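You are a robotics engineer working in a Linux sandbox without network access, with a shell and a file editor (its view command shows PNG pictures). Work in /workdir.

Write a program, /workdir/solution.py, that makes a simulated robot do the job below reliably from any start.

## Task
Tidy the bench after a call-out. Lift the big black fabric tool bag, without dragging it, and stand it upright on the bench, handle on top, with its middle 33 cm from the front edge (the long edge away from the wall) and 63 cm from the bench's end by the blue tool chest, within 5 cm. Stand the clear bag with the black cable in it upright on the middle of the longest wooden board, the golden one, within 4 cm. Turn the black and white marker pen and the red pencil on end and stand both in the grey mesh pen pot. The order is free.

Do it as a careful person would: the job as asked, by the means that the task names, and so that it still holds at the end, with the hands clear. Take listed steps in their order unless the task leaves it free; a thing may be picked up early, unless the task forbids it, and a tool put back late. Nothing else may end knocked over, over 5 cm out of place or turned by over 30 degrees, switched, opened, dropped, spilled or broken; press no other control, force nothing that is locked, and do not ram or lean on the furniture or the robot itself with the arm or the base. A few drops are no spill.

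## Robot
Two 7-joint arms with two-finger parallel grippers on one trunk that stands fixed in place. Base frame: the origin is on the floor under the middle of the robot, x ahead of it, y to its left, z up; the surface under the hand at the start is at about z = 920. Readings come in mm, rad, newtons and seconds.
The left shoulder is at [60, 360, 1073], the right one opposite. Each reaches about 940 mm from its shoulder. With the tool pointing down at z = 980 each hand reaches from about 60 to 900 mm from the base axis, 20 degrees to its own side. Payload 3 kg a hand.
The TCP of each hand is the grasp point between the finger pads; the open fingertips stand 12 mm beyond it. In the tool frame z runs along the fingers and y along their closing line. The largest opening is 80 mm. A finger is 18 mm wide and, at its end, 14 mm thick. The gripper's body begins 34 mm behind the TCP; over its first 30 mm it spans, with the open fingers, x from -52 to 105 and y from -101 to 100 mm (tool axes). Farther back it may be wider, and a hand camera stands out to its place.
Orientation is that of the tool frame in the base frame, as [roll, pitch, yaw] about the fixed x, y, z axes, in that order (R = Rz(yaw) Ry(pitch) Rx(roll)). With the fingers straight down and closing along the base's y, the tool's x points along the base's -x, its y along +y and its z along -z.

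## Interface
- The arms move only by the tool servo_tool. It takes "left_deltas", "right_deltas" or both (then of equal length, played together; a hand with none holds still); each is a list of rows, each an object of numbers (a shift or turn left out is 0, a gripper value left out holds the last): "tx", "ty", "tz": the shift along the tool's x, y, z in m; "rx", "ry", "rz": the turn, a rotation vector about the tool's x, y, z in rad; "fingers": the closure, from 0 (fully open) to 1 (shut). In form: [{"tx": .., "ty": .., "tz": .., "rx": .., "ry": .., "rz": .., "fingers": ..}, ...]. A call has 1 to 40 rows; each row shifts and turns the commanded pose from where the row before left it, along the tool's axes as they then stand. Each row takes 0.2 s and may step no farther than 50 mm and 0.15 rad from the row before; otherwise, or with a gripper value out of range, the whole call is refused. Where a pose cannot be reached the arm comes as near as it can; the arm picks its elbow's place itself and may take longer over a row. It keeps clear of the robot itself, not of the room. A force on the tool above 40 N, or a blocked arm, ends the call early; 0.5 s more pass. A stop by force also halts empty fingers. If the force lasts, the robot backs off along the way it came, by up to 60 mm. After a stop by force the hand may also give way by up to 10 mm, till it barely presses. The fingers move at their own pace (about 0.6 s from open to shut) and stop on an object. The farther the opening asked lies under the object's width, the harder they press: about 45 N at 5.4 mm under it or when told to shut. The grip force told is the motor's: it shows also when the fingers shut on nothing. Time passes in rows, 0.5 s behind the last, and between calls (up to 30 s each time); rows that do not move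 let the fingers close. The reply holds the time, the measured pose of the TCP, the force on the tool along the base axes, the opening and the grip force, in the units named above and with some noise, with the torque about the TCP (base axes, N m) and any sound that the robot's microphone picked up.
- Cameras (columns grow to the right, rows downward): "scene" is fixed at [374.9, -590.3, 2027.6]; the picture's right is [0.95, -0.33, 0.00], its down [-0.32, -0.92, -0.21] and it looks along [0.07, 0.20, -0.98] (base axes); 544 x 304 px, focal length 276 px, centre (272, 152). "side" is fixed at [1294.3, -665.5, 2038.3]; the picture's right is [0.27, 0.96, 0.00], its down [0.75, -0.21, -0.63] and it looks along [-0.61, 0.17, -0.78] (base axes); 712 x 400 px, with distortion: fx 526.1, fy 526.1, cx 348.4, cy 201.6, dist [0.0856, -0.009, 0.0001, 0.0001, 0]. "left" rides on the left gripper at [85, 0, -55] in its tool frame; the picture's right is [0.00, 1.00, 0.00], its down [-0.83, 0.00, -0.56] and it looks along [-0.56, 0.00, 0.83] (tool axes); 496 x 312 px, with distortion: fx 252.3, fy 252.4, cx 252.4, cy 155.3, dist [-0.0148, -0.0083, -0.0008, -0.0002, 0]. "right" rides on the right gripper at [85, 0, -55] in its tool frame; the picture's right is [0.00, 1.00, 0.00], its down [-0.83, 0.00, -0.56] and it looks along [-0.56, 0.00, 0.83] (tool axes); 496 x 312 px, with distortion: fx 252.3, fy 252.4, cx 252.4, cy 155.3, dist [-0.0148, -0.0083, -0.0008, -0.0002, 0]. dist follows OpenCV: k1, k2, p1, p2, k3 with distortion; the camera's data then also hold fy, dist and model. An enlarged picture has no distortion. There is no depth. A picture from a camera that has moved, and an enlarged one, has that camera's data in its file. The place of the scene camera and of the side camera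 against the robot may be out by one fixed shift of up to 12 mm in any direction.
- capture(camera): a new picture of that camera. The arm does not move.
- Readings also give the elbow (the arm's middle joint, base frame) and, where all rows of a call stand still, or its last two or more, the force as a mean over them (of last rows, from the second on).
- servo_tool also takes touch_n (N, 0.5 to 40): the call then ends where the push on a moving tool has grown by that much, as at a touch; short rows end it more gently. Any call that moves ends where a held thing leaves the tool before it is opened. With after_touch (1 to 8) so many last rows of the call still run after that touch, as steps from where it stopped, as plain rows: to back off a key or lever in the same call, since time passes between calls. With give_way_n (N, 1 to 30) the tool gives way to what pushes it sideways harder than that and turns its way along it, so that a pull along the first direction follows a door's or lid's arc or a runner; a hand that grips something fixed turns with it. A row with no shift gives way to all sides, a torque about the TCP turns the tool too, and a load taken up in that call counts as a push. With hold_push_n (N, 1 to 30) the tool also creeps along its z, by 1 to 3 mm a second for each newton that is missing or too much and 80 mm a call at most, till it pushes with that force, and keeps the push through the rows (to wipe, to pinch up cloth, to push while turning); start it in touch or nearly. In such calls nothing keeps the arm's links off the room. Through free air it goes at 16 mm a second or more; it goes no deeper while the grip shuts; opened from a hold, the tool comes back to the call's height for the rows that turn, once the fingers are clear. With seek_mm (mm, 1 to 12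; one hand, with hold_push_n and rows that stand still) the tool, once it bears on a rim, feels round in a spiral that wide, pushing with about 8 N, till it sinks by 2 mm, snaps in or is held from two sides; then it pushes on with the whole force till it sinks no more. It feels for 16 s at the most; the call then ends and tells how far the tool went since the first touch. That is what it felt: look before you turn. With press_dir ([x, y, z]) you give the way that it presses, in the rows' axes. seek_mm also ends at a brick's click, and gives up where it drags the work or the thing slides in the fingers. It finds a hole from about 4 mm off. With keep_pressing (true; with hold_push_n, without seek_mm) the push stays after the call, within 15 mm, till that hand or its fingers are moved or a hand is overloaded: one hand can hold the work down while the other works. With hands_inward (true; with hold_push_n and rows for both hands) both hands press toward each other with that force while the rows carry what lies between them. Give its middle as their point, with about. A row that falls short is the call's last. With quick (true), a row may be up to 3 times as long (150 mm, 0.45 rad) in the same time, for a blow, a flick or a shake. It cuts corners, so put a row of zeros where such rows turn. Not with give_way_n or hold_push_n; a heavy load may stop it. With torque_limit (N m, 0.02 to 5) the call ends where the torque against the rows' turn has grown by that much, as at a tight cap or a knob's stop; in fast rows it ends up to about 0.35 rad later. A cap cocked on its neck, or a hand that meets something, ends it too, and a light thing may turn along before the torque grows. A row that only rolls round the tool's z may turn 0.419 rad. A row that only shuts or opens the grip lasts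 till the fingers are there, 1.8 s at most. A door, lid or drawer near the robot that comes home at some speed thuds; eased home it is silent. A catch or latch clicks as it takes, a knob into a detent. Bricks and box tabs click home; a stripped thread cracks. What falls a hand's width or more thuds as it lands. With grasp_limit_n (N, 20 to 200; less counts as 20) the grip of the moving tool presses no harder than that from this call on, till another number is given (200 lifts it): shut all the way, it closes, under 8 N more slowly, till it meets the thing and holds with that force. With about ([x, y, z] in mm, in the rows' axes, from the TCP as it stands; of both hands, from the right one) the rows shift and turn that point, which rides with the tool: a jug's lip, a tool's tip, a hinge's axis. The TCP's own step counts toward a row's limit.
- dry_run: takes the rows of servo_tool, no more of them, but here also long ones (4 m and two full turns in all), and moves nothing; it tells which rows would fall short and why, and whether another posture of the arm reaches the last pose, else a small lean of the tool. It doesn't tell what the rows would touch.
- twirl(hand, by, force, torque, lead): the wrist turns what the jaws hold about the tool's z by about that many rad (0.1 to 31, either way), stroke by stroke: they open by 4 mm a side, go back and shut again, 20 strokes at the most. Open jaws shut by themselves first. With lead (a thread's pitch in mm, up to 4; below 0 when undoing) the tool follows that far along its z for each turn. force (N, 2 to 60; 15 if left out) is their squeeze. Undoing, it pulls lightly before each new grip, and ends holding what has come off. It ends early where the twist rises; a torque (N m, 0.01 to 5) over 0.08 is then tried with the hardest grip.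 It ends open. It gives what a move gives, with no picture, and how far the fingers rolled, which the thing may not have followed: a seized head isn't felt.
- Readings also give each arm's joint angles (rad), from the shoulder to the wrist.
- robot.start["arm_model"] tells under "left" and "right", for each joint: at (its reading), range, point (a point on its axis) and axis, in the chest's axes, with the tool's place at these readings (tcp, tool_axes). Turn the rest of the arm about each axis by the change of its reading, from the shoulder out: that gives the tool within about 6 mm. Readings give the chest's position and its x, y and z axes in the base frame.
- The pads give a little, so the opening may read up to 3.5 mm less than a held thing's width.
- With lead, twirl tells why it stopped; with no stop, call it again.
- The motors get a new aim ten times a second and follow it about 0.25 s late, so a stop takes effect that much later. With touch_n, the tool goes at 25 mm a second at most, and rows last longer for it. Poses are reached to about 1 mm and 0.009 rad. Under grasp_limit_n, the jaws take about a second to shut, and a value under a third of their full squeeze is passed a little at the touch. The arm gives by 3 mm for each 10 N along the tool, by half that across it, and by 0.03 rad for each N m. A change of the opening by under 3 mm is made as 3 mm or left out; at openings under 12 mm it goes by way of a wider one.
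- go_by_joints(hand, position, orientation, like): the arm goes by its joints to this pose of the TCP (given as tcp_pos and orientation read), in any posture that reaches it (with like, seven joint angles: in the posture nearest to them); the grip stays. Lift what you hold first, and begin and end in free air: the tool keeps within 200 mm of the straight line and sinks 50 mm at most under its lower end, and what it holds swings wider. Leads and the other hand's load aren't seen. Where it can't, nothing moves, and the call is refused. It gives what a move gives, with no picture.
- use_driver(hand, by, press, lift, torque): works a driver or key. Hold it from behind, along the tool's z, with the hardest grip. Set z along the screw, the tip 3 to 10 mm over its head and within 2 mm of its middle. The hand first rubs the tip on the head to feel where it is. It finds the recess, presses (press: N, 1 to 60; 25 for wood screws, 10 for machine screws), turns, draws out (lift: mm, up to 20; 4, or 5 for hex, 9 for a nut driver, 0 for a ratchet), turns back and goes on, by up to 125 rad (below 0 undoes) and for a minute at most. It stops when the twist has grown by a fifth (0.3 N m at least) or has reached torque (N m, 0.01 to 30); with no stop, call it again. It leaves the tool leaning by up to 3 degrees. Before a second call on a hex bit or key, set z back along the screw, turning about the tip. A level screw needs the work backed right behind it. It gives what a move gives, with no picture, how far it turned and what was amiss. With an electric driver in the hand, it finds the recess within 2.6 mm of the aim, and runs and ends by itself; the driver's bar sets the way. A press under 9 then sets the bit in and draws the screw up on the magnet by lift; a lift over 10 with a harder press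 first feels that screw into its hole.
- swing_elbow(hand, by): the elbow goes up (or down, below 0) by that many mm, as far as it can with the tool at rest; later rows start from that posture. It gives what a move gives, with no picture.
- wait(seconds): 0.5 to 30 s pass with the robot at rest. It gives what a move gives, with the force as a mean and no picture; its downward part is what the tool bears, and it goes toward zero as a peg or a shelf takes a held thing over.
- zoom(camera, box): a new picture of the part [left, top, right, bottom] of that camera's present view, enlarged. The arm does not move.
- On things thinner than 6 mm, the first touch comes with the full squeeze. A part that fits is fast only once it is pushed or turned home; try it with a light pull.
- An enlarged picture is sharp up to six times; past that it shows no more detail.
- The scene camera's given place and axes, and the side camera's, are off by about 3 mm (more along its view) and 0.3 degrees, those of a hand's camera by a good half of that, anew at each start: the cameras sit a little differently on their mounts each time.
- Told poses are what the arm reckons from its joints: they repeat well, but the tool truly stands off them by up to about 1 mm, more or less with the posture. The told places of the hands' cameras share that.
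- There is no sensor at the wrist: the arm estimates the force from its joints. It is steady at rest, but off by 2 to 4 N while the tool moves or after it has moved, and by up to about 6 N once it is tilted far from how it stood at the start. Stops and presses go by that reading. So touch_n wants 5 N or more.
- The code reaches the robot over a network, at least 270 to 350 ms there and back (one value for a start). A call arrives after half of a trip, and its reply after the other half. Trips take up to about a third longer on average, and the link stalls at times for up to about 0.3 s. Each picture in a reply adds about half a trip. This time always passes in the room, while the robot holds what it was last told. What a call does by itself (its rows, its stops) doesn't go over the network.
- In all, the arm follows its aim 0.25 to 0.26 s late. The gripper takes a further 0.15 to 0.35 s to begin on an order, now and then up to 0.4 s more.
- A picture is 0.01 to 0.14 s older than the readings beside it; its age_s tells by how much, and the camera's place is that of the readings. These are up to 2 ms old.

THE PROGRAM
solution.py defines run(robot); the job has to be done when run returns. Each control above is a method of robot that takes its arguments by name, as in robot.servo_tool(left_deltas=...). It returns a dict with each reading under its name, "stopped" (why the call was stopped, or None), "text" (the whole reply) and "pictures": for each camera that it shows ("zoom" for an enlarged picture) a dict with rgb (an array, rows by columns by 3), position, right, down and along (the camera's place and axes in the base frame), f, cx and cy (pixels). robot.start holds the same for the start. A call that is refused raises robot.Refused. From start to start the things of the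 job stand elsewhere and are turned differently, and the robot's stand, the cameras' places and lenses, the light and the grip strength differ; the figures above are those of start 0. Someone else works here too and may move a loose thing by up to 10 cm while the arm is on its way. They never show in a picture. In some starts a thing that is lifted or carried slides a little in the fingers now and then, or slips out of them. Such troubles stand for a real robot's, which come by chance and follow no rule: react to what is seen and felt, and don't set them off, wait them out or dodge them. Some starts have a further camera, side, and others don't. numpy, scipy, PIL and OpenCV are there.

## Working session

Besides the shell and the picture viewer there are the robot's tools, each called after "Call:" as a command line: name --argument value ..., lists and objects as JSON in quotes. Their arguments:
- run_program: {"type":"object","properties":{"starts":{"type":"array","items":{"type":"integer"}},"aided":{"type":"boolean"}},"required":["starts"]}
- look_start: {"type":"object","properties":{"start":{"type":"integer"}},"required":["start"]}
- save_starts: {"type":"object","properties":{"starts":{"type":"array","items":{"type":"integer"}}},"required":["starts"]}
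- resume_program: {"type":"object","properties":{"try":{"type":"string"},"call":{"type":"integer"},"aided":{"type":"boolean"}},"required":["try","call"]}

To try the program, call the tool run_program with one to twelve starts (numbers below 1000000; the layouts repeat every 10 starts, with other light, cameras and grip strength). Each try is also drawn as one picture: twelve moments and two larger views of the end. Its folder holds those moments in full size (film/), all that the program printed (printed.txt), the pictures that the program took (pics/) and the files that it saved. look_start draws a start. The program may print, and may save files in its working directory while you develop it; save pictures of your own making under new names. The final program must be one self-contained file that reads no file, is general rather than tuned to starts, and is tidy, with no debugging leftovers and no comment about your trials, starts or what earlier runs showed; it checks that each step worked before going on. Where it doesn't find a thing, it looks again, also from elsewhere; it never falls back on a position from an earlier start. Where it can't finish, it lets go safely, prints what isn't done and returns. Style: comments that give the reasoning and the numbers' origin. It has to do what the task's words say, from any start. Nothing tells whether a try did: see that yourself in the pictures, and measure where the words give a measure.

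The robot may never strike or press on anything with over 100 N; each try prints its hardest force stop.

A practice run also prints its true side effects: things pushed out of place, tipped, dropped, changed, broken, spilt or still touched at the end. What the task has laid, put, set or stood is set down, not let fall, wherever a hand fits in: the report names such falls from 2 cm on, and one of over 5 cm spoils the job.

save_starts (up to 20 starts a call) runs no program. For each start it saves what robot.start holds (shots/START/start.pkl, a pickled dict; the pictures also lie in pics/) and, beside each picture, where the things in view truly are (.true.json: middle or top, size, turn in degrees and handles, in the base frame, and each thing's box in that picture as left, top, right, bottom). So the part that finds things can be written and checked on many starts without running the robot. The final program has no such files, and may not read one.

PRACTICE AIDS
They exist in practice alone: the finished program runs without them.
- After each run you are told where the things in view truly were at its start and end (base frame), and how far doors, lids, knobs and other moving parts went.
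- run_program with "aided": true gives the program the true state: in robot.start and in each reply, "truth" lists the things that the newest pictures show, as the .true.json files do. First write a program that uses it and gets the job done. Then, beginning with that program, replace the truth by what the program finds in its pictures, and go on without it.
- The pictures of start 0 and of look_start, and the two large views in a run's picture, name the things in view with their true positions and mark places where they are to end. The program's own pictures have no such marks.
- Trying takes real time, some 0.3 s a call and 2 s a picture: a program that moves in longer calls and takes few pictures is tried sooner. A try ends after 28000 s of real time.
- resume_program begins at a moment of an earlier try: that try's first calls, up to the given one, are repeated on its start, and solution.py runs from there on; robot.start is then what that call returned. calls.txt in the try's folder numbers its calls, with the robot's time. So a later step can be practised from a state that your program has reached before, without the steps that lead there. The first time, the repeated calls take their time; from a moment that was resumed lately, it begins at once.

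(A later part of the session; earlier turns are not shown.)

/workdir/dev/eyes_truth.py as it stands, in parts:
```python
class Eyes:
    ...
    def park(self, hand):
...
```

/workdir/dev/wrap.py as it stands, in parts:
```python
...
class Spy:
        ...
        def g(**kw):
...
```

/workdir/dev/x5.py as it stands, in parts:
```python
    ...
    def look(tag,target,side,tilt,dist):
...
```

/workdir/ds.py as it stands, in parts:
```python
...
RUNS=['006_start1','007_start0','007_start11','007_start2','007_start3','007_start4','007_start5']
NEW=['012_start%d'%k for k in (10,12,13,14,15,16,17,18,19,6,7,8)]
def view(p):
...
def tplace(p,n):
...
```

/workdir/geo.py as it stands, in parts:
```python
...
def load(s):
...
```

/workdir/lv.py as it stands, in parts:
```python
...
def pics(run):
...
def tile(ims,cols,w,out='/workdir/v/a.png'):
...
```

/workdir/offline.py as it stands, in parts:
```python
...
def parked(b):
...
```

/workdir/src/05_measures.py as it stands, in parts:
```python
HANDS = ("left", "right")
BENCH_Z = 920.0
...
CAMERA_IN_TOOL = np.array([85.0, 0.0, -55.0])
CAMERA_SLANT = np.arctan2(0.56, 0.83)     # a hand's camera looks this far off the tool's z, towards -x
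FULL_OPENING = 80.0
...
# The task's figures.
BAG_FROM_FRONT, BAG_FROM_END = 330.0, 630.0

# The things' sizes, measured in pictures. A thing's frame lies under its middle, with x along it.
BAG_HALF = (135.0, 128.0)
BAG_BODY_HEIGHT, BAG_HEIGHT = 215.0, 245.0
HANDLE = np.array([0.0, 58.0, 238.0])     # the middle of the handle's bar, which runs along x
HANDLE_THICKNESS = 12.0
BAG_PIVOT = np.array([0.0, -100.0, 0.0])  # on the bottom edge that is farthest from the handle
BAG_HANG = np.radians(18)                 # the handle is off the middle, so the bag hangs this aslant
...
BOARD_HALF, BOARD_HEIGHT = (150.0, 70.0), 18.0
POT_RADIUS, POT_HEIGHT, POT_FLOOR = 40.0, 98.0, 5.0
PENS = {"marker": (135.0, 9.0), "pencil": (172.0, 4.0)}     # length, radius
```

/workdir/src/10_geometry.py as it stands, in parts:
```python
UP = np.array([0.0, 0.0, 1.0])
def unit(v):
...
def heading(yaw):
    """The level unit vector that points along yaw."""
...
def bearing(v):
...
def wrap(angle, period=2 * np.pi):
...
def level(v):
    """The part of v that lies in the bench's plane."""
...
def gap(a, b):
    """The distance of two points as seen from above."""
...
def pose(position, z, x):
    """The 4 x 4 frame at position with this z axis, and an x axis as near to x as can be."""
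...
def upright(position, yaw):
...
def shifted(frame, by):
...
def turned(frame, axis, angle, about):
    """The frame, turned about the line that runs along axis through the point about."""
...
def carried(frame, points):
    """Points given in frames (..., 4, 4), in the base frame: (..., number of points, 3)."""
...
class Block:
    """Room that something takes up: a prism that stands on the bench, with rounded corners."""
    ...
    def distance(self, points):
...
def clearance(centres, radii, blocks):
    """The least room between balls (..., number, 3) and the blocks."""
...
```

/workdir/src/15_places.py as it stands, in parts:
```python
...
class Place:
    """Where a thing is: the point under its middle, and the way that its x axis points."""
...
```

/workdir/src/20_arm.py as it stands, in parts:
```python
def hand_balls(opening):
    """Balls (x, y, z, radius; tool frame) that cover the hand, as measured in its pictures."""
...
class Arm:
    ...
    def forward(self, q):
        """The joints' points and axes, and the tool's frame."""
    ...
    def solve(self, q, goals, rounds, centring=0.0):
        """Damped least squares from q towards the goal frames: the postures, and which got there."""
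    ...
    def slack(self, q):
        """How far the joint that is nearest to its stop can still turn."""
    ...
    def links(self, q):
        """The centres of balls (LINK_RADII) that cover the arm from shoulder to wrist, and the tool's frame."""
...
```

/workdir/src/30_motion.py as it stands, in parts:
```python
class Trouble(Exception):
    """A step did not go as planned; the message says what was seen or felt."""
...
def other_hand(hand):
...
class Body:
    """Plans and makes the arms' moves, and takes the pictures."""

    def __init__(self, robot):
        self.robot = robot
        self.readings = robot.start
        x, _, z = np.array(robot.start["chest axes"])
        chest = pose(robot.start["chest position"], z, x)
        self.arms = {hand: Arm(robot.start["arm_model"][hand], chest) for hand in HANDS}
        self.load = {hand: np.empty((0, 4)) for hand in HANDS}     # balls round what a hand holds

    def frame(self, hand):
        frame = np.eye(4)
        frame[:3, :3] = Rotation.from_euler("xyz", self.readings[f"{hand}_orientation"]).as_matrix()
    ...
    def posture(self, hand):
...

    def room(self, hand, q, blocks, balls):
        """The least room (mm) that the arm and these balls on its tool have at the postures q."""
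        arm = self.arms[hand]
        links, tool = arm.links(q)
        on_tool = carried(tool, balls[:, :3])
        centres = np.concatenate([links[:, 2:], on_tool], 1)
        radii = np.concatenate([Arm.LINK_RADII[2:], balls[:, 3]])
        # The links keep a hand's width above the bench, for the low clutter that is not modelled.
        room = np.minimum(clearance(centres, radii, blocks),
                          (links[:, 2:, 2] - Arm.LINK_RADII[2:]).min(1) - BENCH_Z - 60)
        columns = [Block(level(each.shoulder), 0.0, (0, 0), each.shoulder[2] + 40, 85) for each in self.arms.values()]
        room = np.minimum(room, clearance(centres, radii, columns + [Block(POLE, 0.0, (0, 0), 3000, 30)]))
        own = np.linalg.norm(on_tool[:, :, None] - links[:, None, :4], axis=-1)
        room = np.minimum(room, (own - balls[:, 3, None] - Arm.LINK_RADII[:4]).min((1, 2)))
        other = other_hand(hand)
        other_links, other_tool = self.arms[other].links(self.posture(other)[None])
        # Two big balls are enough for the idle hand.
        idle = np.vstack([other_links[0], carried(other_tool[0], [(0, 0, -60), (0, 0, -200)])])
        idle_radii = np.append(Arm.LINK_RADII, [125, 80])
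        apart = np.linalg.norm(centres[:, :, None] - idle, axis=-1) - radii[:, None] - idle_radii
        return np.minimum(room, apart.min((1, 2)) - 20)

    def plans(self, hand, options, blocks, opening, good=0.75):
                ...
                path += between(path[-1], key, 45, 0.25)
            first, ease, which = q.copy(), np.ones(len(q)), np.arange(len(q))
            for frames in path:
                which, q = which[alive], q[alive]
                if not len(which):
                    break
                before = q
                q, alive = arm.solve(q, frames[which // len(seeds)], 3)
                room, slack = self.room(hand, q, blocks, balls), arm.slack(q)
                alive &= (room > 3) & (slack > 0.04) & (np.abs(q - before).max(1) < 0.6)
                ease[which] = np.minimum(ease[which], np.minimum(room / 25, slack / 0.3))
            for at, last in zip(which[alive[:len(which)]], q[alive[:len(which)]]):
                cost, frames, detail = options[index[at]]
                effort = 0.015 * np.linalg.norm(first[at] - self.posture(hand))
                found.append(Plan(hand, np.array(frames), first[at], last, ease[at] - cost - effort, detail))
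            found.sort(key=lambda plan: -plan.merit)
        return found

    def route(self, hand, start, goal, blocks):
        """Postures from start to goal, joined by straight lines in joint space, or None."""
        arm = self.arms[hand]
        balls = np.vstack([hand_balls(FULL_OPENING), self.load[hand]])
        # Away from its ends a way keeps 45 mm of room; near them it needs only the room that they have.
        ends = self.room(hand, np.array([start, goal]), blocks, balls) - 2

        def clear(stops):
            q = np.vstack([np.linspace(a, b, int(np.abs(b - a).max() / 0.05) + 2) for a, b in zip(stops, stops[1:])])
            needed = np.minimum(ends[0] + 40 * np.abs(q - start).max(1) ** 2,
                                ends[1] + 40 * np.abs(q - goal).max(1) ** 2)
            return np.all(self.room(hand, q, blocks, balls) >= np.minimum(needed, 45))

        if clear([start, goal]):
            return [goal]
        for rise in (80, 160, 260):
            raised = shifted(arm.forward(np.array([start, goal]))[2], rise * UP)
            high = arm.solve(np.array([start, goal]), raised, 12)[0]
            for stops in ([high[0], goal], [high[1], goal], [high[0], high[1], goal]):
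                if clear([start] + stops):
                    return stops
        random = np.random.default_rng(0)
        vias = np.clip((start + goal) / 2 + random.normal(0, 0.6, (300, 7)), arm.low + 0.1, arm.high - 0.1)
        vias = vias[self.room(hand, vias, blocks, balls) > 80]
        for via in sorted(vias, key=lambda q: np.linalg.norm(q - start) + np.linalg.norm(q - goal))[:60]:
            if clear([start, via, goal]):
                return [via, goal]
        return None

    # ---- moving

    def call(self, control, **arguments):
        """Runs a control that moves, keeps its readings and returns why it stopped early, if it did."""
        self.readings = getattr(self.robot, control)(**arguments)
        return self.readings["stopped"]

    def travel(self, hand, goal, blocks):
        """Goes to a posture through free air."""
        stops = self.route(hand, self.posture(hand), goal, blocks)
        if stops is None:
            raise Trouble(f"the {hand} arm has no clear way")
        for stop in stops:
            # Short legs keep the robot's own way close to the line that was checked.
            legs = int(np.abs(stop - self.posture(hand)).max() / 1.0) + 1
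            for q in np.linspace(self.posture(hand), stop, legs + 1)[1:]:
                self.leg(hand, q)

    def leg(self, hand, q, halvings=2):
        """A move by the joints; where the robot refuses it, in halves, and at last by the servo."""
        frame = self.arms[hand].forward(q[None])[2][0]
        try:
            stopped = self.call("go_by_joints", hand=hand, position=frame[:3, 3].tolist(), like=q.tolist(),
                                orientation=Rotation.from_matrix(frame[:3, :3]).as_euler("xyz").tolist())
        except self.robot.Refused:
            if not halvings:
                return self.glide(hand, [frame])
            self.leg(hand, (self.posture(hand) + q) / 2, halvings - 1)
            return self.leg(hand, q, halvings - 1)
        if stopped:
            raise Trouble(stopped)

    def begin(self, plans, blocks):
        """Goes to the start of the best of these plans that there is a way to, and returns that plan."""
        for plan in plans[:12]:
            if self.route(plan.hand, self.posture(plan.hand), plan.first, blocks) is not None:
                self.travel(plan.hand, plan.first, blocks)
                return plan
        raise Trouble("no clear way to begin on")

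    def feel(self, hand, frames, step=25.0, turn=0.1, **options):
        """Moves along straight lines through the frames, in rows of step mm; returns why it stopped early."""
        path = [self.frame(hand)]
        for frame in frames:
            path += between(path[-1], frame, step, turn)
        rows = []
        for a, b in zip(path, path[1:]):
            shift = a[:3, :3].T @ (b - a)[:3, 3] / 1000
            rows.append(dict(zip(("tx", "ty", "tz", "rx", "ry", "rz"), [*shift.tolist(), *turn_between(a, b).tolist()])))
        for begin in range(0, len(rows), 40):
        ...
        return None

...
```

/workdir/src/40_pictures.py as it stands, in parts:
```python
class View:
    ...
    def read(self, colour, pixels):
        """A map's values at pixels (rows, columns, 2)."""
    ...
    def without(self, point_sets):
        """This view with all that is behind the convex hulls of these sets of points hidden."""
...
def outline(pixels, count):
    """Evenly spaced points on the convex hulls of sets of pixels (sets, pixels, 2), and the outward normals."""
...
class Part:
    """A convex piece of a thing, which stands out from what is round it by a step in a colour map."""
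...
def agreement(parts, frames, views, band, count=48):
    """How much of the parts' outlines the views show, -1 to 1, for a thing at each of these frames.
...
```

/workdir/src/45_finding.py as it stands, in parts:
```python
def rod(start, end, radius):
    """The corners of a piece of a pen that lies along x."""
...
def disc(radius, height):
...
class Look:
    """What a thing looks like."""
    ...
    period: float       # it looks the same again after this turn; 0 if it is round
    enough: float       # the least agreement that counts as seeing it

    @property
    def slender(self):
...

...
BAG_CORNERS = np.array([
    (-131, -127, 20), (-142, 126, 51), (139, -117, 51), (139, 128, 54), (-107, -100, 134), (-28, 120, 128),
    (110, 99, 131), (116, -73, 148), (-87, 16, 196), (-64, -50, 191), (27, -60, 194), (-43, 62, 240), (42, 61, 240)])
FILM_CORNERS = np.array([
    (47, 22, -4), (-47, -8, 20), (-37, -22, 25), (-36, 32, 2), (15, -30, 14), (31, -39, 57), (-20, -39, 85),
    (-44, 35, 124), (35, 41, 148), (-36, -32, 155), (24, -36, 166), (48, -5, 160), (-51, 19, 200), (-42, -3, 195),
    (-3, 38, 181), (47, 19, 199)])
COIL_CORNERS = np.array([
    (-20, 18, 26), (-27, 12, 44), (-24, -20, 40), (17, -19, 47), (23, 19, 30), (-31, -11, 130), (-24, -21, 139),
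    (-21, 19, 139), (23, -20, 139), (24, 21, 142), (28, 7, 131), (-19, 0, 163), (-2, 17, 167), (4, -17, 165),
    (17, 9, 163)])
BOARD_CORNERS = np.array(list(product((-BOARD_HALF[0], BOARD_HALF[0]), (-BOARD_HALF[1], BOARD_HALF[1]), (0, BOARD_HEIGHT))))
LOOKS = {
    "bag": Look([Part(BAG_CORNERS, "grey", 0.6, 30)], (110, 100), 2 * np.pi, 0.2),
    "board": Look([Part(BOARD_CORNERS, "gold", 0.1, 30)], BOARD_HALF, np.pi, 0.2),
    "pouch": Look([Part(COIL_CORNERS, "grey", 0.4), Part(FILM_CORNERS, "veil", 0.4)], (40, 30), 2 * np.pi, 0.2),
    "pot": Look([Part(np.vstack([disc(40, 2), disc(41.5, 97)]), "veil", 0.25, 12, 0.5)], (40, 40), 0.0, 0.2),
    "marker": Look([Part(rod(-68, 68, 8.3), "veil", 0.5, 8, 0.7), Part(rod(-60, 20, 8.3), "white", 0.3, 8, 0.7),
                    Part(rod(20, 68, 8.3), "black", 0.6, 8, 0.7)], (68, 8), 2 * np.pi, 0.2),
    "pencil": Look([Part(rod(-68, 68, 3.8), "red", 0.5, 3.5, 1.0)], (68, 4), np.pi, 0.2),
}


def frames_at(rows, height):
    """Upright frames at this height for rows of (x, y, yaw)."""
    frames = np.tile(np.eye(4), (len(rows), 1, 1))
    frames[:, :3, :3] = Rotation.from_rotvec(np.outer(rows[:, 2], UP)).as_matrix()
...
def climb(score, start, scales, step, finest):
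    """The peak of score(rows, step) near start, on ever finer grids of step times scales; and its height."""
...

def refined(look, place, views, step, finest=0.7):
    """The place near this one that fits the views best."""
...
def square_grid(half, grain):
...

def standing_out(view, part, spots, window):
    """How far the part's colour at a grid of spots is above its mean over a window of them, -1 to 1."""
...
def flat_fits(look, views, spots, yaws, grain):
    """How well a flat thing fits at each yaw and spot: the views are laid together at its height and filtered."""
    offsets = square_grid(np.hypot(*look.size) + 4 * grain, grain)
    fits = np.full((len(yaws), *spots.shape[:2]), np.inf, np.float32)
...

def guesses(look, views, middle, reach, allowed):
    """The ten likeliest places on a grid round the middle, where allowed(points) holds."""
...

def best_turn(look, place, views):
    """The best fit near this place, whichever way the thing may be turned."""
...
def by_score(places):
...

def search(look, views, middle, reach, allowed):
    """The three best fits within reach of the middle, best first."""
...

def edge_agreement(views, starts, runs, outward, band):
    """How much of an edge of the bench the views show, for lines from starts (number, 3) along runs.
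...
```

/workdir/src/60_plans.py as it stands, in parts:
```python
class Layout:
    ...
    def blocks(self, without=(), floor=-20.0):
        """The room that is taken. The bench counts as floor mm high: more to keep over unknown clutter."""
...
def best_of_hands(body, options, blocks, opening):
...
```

```bash
cd /workdir && cp -r src src_ctx3 && python - <<'E'
import re
def sub(path, old, new, count=1):
    s=open(path).read(); assert old in s, (path, old[:60]); open(path,'w').write(s.replace(old,new,count))

# ---- measures
sub('src/05_measures.py','''HANDLE = np.array([0.0, 58.0, 238.0])     # the middle of the handle's bar, which runs along x
HANDLE_THICKNESS = 12.0
''','''BAG_MIDDLE = np.array([0.0, 0.0, 122.0])
HANDLE = np.array([0.0, 58.5, 235.0])     # the middle of the handle's bar, which runs along x
HANDLE_THICKNESS = 12.0
''')
sub('src/05_measures.py','''BAG_FROM_FRONT, BAG_FROM_END = 330.0, 630.0
''','''BAG_FROM_FRONT, BAG_FROM_END = 330.0, 630.0
BAG_TOLERANCE, POUCH_TOLERANCE = 50.0, 40.0
''')

# ---- motion
s=open('src/30_motion.py').read()
s=s.replace('''    """Plans and makes the arms' moves, and takes the pictures."""
''','''    """Plans and makes the arms' moves. One arm works at a time, while the other is parked."""

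    CRUISE = BENCH_Z + 260      # an empty hand travels above the tallest thing, wherever that may have been put
''')
s=s.replace('''     # balls round what a hand holds
''','''     # balls round what a hand holds
        self.parking = {hand: self.posture(hand) for hand in HANDS}
        self.parked = set()
''')
s=s.replace('''    def room(self, hand, q, blocks, balls):
        """The least room (mm) that the arm and these balls on its tool have at the postures q."""''',
'''    def room(self, hand, q, blocks, balls, other_posture):
        """The least room (mm) that the arm and these balls on its tool have at the postures q."""''')
s=s.replace('''        other = other_hand(hand)
        other_links, other_tool = self.arms[other].links(self.posture(other)[None])
''','''        other_links, other_tool = self.arms[other_hand(hand)].links(other_posture[None])
''')
s=s.replace('''room, slack = self.room(hand, q, blocks, balls), arm.slack(q)''','''room, slack = self.room(hand, q, blocks, balls, self.parking[other_hand(hand)]), arm.slack(q)''')
a=s.index('    def route(self'); b=s.index('    # ---- moving')
s=s[:a]+'''    def route(self, hand, goal, blocks, cruise):
        """Postures that lead to the goal by straight lines in joint space, or None."""
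        arm, start, other = self.arms[hand], self.posture(hand), self.posture(other_hand(hand))
        balls = np.vstack([hand_balls(FULL_OPENING), self.load[hand]])
        ends = self.room(hand, np.array([start, goal]), blocks, balls, other) - 2

        def clear(stops):
            q = np.vstack([np.linspace(a, b, int(np.abs(b - a).max() / 0.05) + 2) for a, b in zip(stops, stops[1:])])
            # Away from its ends a way keeps 45 mm of room; near them it needs only the room that they have.
            needed = np.minimum(ends[0] + 40 * np.abs(q - start).max(1) ** 2,
                                ends[1] + 40 * np.abs(q - goal).max(1) ** 2)
            # From a low end it climbs to the cruising height at 45 degrees or more.
            tools = arm.forward(q)[2]
            lowest = (carried(tools, balls[:, :3])[..., 2] - balls[:, 3]).min(1)
            slopes = [lowest[end] - 20 + np.linalg.norm((tools - tools[end])[:, :2, 3], axis=1) for end in (0, -1)]
            return (np.all(lowest >= np.minimum(np.minimum(*slopes), cruise))
                    and np.all(self.room(hand, q, blocks, balls, other) >= np.minimum(needed, 45)))

        if clear([start, goal]):
            return [goal]
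        for rise in (80, 160, 260):
            raised = shifted(arm.forward(np.array([start, goal]))[2], rise * UP)
            high = arm.solve(np.array([start, goal]), raised, 12)[0]
            for stops in ([high[0], goal], [high[1], goal], [high[0], high[1], goal]):
                if clear([start] + stops):
                    return stops
        random = np.random.default_rng(0)
        vias = np.clip((start + goal) / 2 + random.normal(0, 0.6, (300, 7)), arm.low + 0.1, arm.high - 0.1)
        vias = vias[self.room(hand, vias, blocks, balls, other) > 80]
        for via in sorted(vias, key=lambda q: np.linalg.norm(q - start) + np.linalg.norm(q - goal))[:60]:
            for stops in ([via, goal], [high[0], via, high[1], goal]):
                if clear([start] + stops):
                    return stops
        return None

'''+s[b:]
a=s.index('    def travel(self'); b=s.index('    def leg(self')
s=s[:a]+'''    def travel(self, hand, goal, blocks):
        """Goes to a posture through free air, high up if it can; returns whether there was a way."""
        # What a hand holds is carried low, so that it has not far to fall.
        for cruise in (BENCH_Z + 50,) if len(self.load[hand]) else (self.CRUISE, BENCH_Z + 100):
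            stops = self.route(hand, goal, blocks, cruise)
            if stops is not None:
                break
        else:
            return False
        self.parked.discard(hand)
        for stop in stops:
            # Short legs keep the robot's own way close to the line that was checked.
            legs = int(np.abs(stop - self.posture(hand)).max() / 1.0) + 1
            for q in np.linspace(self.posture(hand), stop, legs + 1)[1:]:
                self.leg(hand, q)
        return True

'''+s[b:]
a=s.index('    def begin(self'); b=s.index('    def feel(self')
s=s[:a]+'''    def park(self, hand, blocks):
        if hand not in self.parked and not self.travel(hand, self.parking[hand], blocks):
            raise Trouble(f"the {hand} arm has no clear way back")
        self.parked.add(hand)

    def begin(self, plans, blocks):
        """Goes to the start of the best of these plans that there is a way to; returns that plan, or None."""
        for plan in plans[:12]:
            self.park(other_hand(plan.hand), blocks)
            if self.travel(plan.hand, plan.first, blocks):
                return plan
        return None

'''+s[b:]
open('src/30_motion.py','w').write(s)

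# ---- finding
s=open('src/45_finding.py').read()
s=s.replace('''    enough: float       # the least agreement that counts as seeing it

''','''    enough: float       # the least agreement in close views that counts as seeing it
    close: tuple        # how it is best looked at: from how many sides, at what tilt (degrees), from how far

    @property
    def corners(self):
        return np.vstack([part.corners for part in self.parts])

''')
a=s.index('LOOKS = {'); b=s.index('def frames_at')
s=s[:a]+'''LOOKS = {
    "bag": Look([Part(BAG_CORNERS, "grey", 0.6, 30)], (110, 100), 2 * np.pi, 0.2, (3, 45, 430)),
    "pouch": Look([Part(COIL_CORNERS, "grey", 0.4), Part(FILM_CORNERS, "veil", 0.4)],
                  (40, 30), 2 * np.pi, 0.2, (3, 38, 330)),
    "pot": Look([Part(np.vstack([disc(40, 2), disc(41.5, 97)]), "veil", 0.25, 12, 0.5)],
                (40, 40), 0.0, 0.2, (2, 25, 350)),
    "board": Look([Part(BOARD_CORNERS, "gold", 0.1, 30)], BOARD_HALF, np.pi, 0.2, (2, 25, 480)),
    "marker": Look([Part(rod(-68, 68, 8.3), "veil", 0.5, 8, 0.7), Part(rod(-60, 20, 8.3), "white", 0.3, 8, 0.7),
                    Part(rod(20, 68, 8.3), "black", 0.6, 8, 0.7)], (68, 8), 2 * np.pi, 0.2, (1, 20, 390)),
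    "pencil": Look([Part(rod(-68, 68, 3.8), "red", 0.5, 3.5, 1.0)], (68, 4), np.pi, 0.2, (1, 20, 390)),
}


'''+s[b:]
a=s.index('def refined('); b=s.index('def standing_out')
s=s[:a]+'''def fitted(look, views, frames_of, start, scales, step, finest=0.7):
    """The row of numbers near start whose frame fits the views best, and its agreement."""
    def score(rows, step):
        return agreement(look.parts, frames_of(rows), views, max(1.6 * step, 4.0), 48 if step > 2 else 96)

    return climb(score, start, scales, step, finest)


def refined(look, place, views, step, finest=0.7):
    """The place near this one that fits the views best."""
    turn = bool(look.period) / max(look.size[0], 40)
    (x, y, yaw), score = fitted(look, views, lambda rows: frames_at(rows, place.foot[2]),
                                [*place.foot[:2], place.yaw], (1, 1, turn), step, finest)
    return Place(np.array([x, y, place.foot[2]]), yaw, score)


def grid(half, grain):
    """Level points, grain apart, out to half[0] along x and half[1] along y."""
    x, y = np.meshgrid(*(np.arange(-int(size / grain), int(size / grain) + 1) * grain for size in half))
    return np.stack([x, y, np.zeros_like(x)], -1)


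'''+s[b:]
s=s.replace("offsets = square_grid(np.hypot(*look.size) + 4 * grain, grain)","offsets = grid([np.hypot(*look.size) + 4 * grain] * 2, grain)")
a=s.index('def guesses('); b=s.index('def best_turn')
s=s[:a]+'''def guesses(look, views, area):
    """The ten likeliest places on a grid over the area, which is a block."""
    length, width = look.size
    grain = max(width / 6, 3.0) if look.slender else width / 3
    spots = carried(upright(area.middle, area.yaw), grid(np.add(area.half, length * look.slender), grain))
    if look.slender:
        yaws = np.arange(0, look.period, max(width / length / 2, 0.08))
        fits = flat_fits(look, views, spots, yaws, grain)
    else:
        yaws = np.radians([0, 60, 120] if look.period else [0])
        frames = [shifted(np.tile(upright(np.zeros(3), area.yaw + yaw), (spots[..., 0].size, 1, 1)), spots.reshape(-1, 3))
                  for yaw in yaws]
        fits = np.array([agreement(look.parts, each, views, 1.3 * grain, 24).reshape(spots.shape[:2]) for each in frames])
    strength, found = np.where(area.distance(spots) <= 0, fits.max(0), 0), []
    while len(found) < 10 and strength.max() > 0.02:
        peak = np.unravel_index(np.argmax(strength), strength.shape)
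        found.append(Place(spots[peak], area.yaw + yaws[np.argmax(fits[:, peak[0], peak[1]])]))
        strength[np.linalg.norm(spots - spots[peak], axis=-1) < max(length, 45)] = 0
    return found


'''+s[b:]
a=s.index('def search('); b=s.index('def edge_agreement')
s=s[:a]+'''def search(look, views, area):
    """The three best fits in the area, best first."""
    # The fixed cameras may be 15 mm out: good for guessing, but not for placing.
    close = [view for view in views if view.on_hand]
    step, distinct = float(np.clip(look.size[1] / 3, 6, 24)), []
    for place in by_score(refined(look, guess, close, step, step / 2) for guess in guesses(look, views, area)):
        if area.distance(place.foot) < 20 and all(gap(place.foot, better.foot) > 25 for better in distinct):
            distinct.append(place)
    return by_score(best_turn(look, place, close) for place in distinct[:3])


def pen_in_pot(name, pot, views):
    """The foot and the top of the pen as it stands in the pot, if it does; and the agreement."""
    length, radius = PENS[name]
    room = POT_RADIUS - radius

    def ends(rows):
        """Rows give where the pen's axis meets the pot's floor and where it passes the rim."""
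        low, high = (np.column_stack([offset * room / np.maximum(np.linalg.norm(offset, axis=1, keepdims=True), room),
                                      np.full(len(rows), height)]) + pot.foot
                     for offset, height in ((rows[:, :2], POT_FLOOR), (rows[:, 2:], POT_HEIGHT)))
        return low, low + length * unit(high - low)

    def fit(way_up):
        def frames_of(rows):
            low, top = ends(rows)
            x = way_up * unit(top - low)
            y = unit(np.cross(x, [1, 0, 0]))
            frames = np.tile(np.eye(4), (len(rows), 1, 1))
            frames[:, :3] = np.stack([x, y, np.cross(x, y), (low + top) / 2 - radius * np.cross(x, y)], -1)
            return frames

        spots = [spot[:2] for spot in grid((room, room), room / 4).reshape(-1, 3) if np.linalg.norm(spot) < 1.1 * room]
        rows = np.array([np.concatenate(pair) for pair in product(spots[::2], spots)])
        likely = rows[np.argsort(-agreement(LOOKS[name].parts, frames_of(rows), views, 8.0, 32))[:4]]
        return [fitted(LOOKS[name], views, frames_of, row, (1, 1, 1, 1), 4, 1) for row in likely]

    row, score = max(fit(1) + fit(-1), key=lambda found: found[1])
    return tuple(end[0] for end in ends(row[None])), score


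def pen_in_hand(name, tool, grasp, view):
    """The grasp as the hand's camera shows it: a pen may slide in the fingers and swing about them."""
    def frames_of(rows):
        return np.array([tool @ np.linalg.inv(regrasped(row)) for row in rows])

    def regrasped(row):
        slide, swing = row
        return shifted(turned(grasp, grasp[:3, 1], swing, carried(grasp, [(0, 0, 4)])[0]), [slide, 0, 0])

    rows = np.array(list(product(np.arange(-15.0, 31, 5), np.radians(np.arange(-100, 101, 5)))))
    likely = rows[np.argmax(agreement(LOOKS[name].parts, frames_of(rows), [view], 6.0))]
    row, score = fitted(LOOKS[name], [view], frames_of, likely, (1, 0.015), 2)
    known = agreement(LOOKS[name].parts, frames_of([(0, 0)]), [view], 4.0, 96)[0]
    return regrasped(row), row, score, known


'''+s[b:]
open('src/45_finding.py','w').write(s)
E
cat > src/65_views.py <<'E'
def camera_pose(target, side, tilt, distance, spin=0.0):
    """The tool's frame when its camera looks at the target from the bearing side, tilt off the vertical.

    With no spin the fingers point as steeply down as they can; spin turns the picture about its middle.
    """
    along = -np.cos(tilt) * UP - np.sin(tilt) * heading(side)
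    down = np.sin(tilt) * UP - np.cos(tilt) * heading(side)
    frame = pose(np.zeros(3), np.cos(CAMERA_SLANT) * along - np.sin(CAMERA_SLANT) * down, -along)
    frame = turned(frame, along, spin, np.zeros(3))
    return shifted(frame, target - distance * along - frame[:3, :3] @ CAMERA_IN_TOOL)


def view_plans(body, layout, name, target, sides, tilt, distance):
    """Plans for looking at the named thing from one of these sides; flatter and from farther off if need be."""
    hiding = [block for block in layout.blocks(without=[name]) if block.top > BENCH_Z + 50]
    options = []
    for side, (flatter, farther) in product(sides, ((0, 1), (-0.25, 1), (0.2, 1.3), (0.4, 1.7))):
        sight = np.cos(tilt + flatter) * UP + np.sin(tilt + flatter) * heading(side)
        # What stands in the line of sight, before the thing or behind it, takes away from its outline.
        line = target + np.linspace((BENCH_Z - target[2]) / sight[2], distance, 20)[:, None] * sight
        cost = max(60 - clearance(line, 0.0, hiding), 0) / 200 + abs(flatter) / 2 + (farther - 1) / 2
        options += [(cost + abs(spin) / 15, [camera_pose(target, side, tilt + flatter, distance * farther, spin)], side)
                    for spin in np.radians([0, 60, -60, 120, -120, 180])]
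    plans = best_of_hands(body, lambda hand: options, layout.blocks(floor=235), FULL_OPENING)
    # The arm that is out is preferred, for a change of arms takes time.
    return sorted(plans, key=lambda plan: 0.1 * (plan.hand in body.parked) - plan.merit)


def fan_plans(body, hand, outward):
    """Plans for an overview from 530 mm above the bench, turned outward from straight ahead by this angle."""
    yaw = outward if hand == "left" else -outward
    target = level(body.arms[hand].shoulder) + 560 * heading(yaw) + BENCH_Z * UP
    options = [(0.0, [camera_pose(target, yaw + np.pi, np.radians(24), 580)], None)]
    return body.plans(hand, options, [], FULL_OPENING)
E
cat > t18.py <<'E'
"""close-view accuracy on subsets of orbit views"""
from t13 import *
import itertools
rng=np.random.default_rng(0)
for run in NEW[int(sys.argv[1])::2]:
    P=pics(run); out=[run[-7:]]
    for n in ('bag','pouch'):
        O=[p for p in P if p['tag']=='orbit '+n]; look=LOOKS[n]; T=tplace(O[0],n)
        hide=[carried(tplace(O[0],m).frame,(LOOKS[m].corners-LOOKS[m].corners.mean(0))*1.15+LOOKS[m].corners.mean(0)) for m in ('bag','pouch','pot') if m!=n]
        V=[view(p).without(hide) for p in O]; sides=[bearing(v.position-T.foot) for v in V]
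        subs=[c for c in itertools.combinations(range(len(V)),3) if all(abs(wrap(sides[a]-sides[b]))>0.75 for a,b in itertools.combinations(c,2))] or [tuple(range(len(V)))]
        out.append(f"|{n} {len(V)}")
        for k in rng.permutation(len(subs))[:3]:
            W=[V[i] for i in subs[k]]; t0=time.time()
            f=search(look,W,Block(T.foot+rng.uniform(-30,30,3)*[1,1,0],0.0,(130,130),2000))[0]
            e=np.linalg.inv(T.frame)@np.append(f.foot,1); fl=refined(look,Place(f.foot,f.yaw+np.pi),W,8)
            out.append(f"[{e[0]:.0f},{e[1]:.0f},{np.degrees(wrap(f.yaw-T.yaw)):.0f}° {f.score:.2f}/{fl.score:.2f}]")
    print(*out,f'{time.time()-t0:.0f}s',flush=True)
E
(python t18.py 0 > /tmp/o0 2>&1 & python t18.py 1 > /tmp/o1 2>&1; wait); cat /tmp/o0 /tmp/o1
```

```text
start10 |bag 6 [-1,-2,-0° 0.31/0.17] [-1,-2,-0° 0.36/0.22] [-0,-0,-1° 0.32/0.21] |pouch 8 [-1,-2,0° 0.48/0.34] [-1,-0,3° 0.51/0.32] [-1,-1,1° 0.49/0.34] 2s
start13 |bag 4 [1,-1,0° 0.36/0.23] [0,-1,0° 0.37/0.25] [-1,-3,0° 0.35/0.27] |pouch 7 [1,-3,-5° 0.48/0.39] [1,-3,-1° 0.48/0.39] [-0,-2,-3° 0.44/0.32] 3s
start15 |bag 6 [2,2,0° 0.40/0.30] [1,2,0° 0.39/0.27] [2,0,1° 0.39/0.28] |pouch 8 [1,3,-0° 0.53/0.33] [1,0,0° 0.44/0.30] [-1,1,-0° 0.52/0.35] 2s
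start17 |bag 6 [2,-0,0° 0.41/0.29] [1,1,-0° 0.41/0.27] [2,-1,0° 0.37/0.27] |pouch 8 [-1,-1,-1° 0.51/0.33] [2,-1,-2° 0.47/0.32] [-0,1,0° 0.44/0.31] 2s
start19 |bag 5 [1,1,0° 0.38/0.27] [3,-0,1° 0.38/0.22] [3,-1,1° 0.36/0.21] |pouch 8 [0,1,0° 0.48/0.26] [3,2,0° 0.43/0.30] [0,-0,-4° 0.52/0.32] 2s
_start7 |bag 6 [1,1,-0° 0.41/0.27] [2,1,0° 0.40/0.28] [1,1,1° 0.39/0.26] |pouch 8 [1,-0,-2° 0.48/0.34] [1,-2,-4° 0.43/0.29] [0,-1,-3° 0.47/0.31] 2s
start12 |bag 6 [-1,1,-1° 0.36/0.26] [-0,-2,-0° 0.36/0.23] [3,1,-0° 0.35/0.22] |pouch 8 [-2,1,-2° 0.48/0.35] [0,2,-2° 0.42/0.29] [-2,-0,-2° 0.37/0.29] 2s
start14 |bag 5 [-1,-0,0° 0.36/0.25] [-3,0,-0° 0.34/0.30] [2,-1,-0° 0.36/0.25] |pouch 8 [-1,2,-0° 0.40/0.24] [-1,1,1° 0.42/0.29] [-2,1,-2° 0.45/0.32] 2s
start16 |bag 5 [0,0,-0° 0.39/0.25] [2,0,0° 0.39/0.29] [2,-0,0° 0.39/0.28] |pouch 7 [-0,0,-3° 0.44/0.32] [0,1,-2° 0.45/0.31] [-0,-0,-3° 0.43/0.31] 2s
start18 |bag 5 [3,0,1° 0.34/0.23] [-1,1,0° 0.35/0.26] [-1,2,0° 0.33/0.26] |pouch 8 [1,-1,-1° 0.41/0.27] [-1,0,-1° 0.48/0.32] [-2,-0,-1° 0.43/0.30] 2s
_start6 |bag 5 [4,0,1° 0.40/0.31] [1,0,1° 0.38/0.26] [1,1,0° 0.41/0.26] |pouch 7 [1,2,2° 0.51/0.33] [2,1,2° 0.49/0.34] [1,1,-2° 0.47/0.36] 2s
_start8 |bag 4 [1,-1,1° 0.40/0.31] [2,0,1° 0.41/0.30] [2,-1,1° 0.39/0.32] |pouch 8 [-1,1,1° 0.48/0.33] [2,1,2° 0.49/0.34] [1,-1,-1° 0.49/0.32] 2s
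```

```bash
cd /workdir && cat > t19.py <<'E'
"""glance scores: true vs moved"""
from t13 import *
rng=np.random.default_rng(0)
TAGS={'glance bag':'bag','bag gripped':'bag','glance pouch':'pouch','pouch near':'pouch','pouch over':'board','glance marker':'marker','marker near':'marker','glance pencil':'pencil','pencil near':'pencil','glance pot':'pot','marker half in':'pot','marker in':'pot','pencil half in':'pot','pencil in':'pot'}
R={t:[] for t in TAGS}
def hull(n,f): c=LOOKS[n].corners; return carried(f,(c-c.mean(0))*1.15+c.mean(0))
for run in RUNS:
    seen=set()
    for p in pics(run):
        t=p['tag']
        if t not in TAGS or t in seen or p['camera'] not in HANDS: continue
        n=TAGS[t]
        if p['truth'][n].get('tilt',0)>8 and n not in PENS: continue
        seen.add(t); T=tplace(p,n); look=LOOKS[n]
        v=view(p).without([hull(m,tplace(p,m).frame) for m in ('bag','pouch','pot') if m!=n])
        f=refined(look,T,[v],4); bad=[]
        for k in range(12):
            d=rng.uniform(30,100)*heading(rng.uniform(0,7)); b=Place(T.foot+d,T.yaw); g=refined(look,b,[v],4)
            if gap(g.foot,b.foot)<15: bad.append(g.score)
        R[t].append(f"{gap(f.foot,T.foot):.0f}mm {f.score:.2f}/{max(bad+[0]):.2f}")
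for t in R: print(t,'|',' | '.join(R[t]))
E
python t19.py
```

```text
glance bag | 3mm 0.44/0.17 | 3mm 0.42/0.24 | 1mm 0.44/0.14 | 3mm 0.42/0.17 | 6mm 0.41/0.15 | 2mm 0.39/0.26 | 5mm 0.40/0.24
bag gripped | 12mm 0.26/0.26 | 9mm 0.28/0.21 | 16mm 0.27/0.24 | 3mm 0.30/0.30 | 12mm 0.06/0.25 | 11mm 0.23/0.30
glance pouch | 3mm 0.53/0.17 | 1mm 0.53/0.19 | 2mm 0.52/0.04 | 2mm 0.38/0.12 | 2mm 0.51/0.16
pouch near | 3mm 0.53/0.16 | 0mm 0.53/0.15 | 3mm 0.52/0.15 | 4mm 0.38/0.16 | 2mm 0.49/0.11
pouch over | 6mm 0.45/0.41 | 4mm 0.36/0.09 | 0mm 0.00/0.00 | 5mm 0.39/0.31
glance marker | 3mm 0.66/0.03 | 2mm 0.62/0.04 | 2mm 0.64/0.10 | 2mm 0.58/0.07 | 5mm 0.53/0.10 | 3mm 0.65/0.02
marker near | 2mm 0.66/0.18 | 2mm 0.62/0.18 | 3mm 0.64/0.03 | 2mm 0.46/0.14 | 5mm 0.54/0.16 | 3mm 0.66/0.03
glance pencil | 8mm 0.68/0.46 | 8mm 0.74/0.62 | 6mm 0.73/0.01 | 4mm 0.82/0.01 | 7mm 0.81/0.01
pencil near | 3mm 0.69/0.04 | 10mm 0.72/0.01 | 8mm 0.76/0.66 | 4mm 0.82/0.65 | 7mm 0.82/0.01
glance pot | 2mm 0.48/0.12 | 5mm 0.22/0.08 | 2mm 0.50/0.11 | 4mm 0.51/0.18 | 1mm 0.51/0.11 | 4mm 0.53/0.15
marker half in | 2mm 0.56/0.34 | 1mm 0.57/0.12 | 4mm 0.50/0.13 | 3mm 0.43/0.17 | 4mm 0.58/0.15 | 3mm 0.59/0.28
marker in | 2mm 0.37/0.23 | 4mm 0.43/0.33 | 1mm 0.47/0.34 | 2mm 0.21/0.21 | 5mm 0.47/0.28 | 4mm 0.38/0.16
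pencil half in | 6mm 0.51/0.09 | 0mm 0.00/0.15 | 0mm 0.00/0.07 | 16mm 0.35/0.22
pencil in | 6mm 0.39/0.32 | 4mm 0.20/0.27 | 7mm 0.28/0.16 | 4mm 0.32/0.25
```

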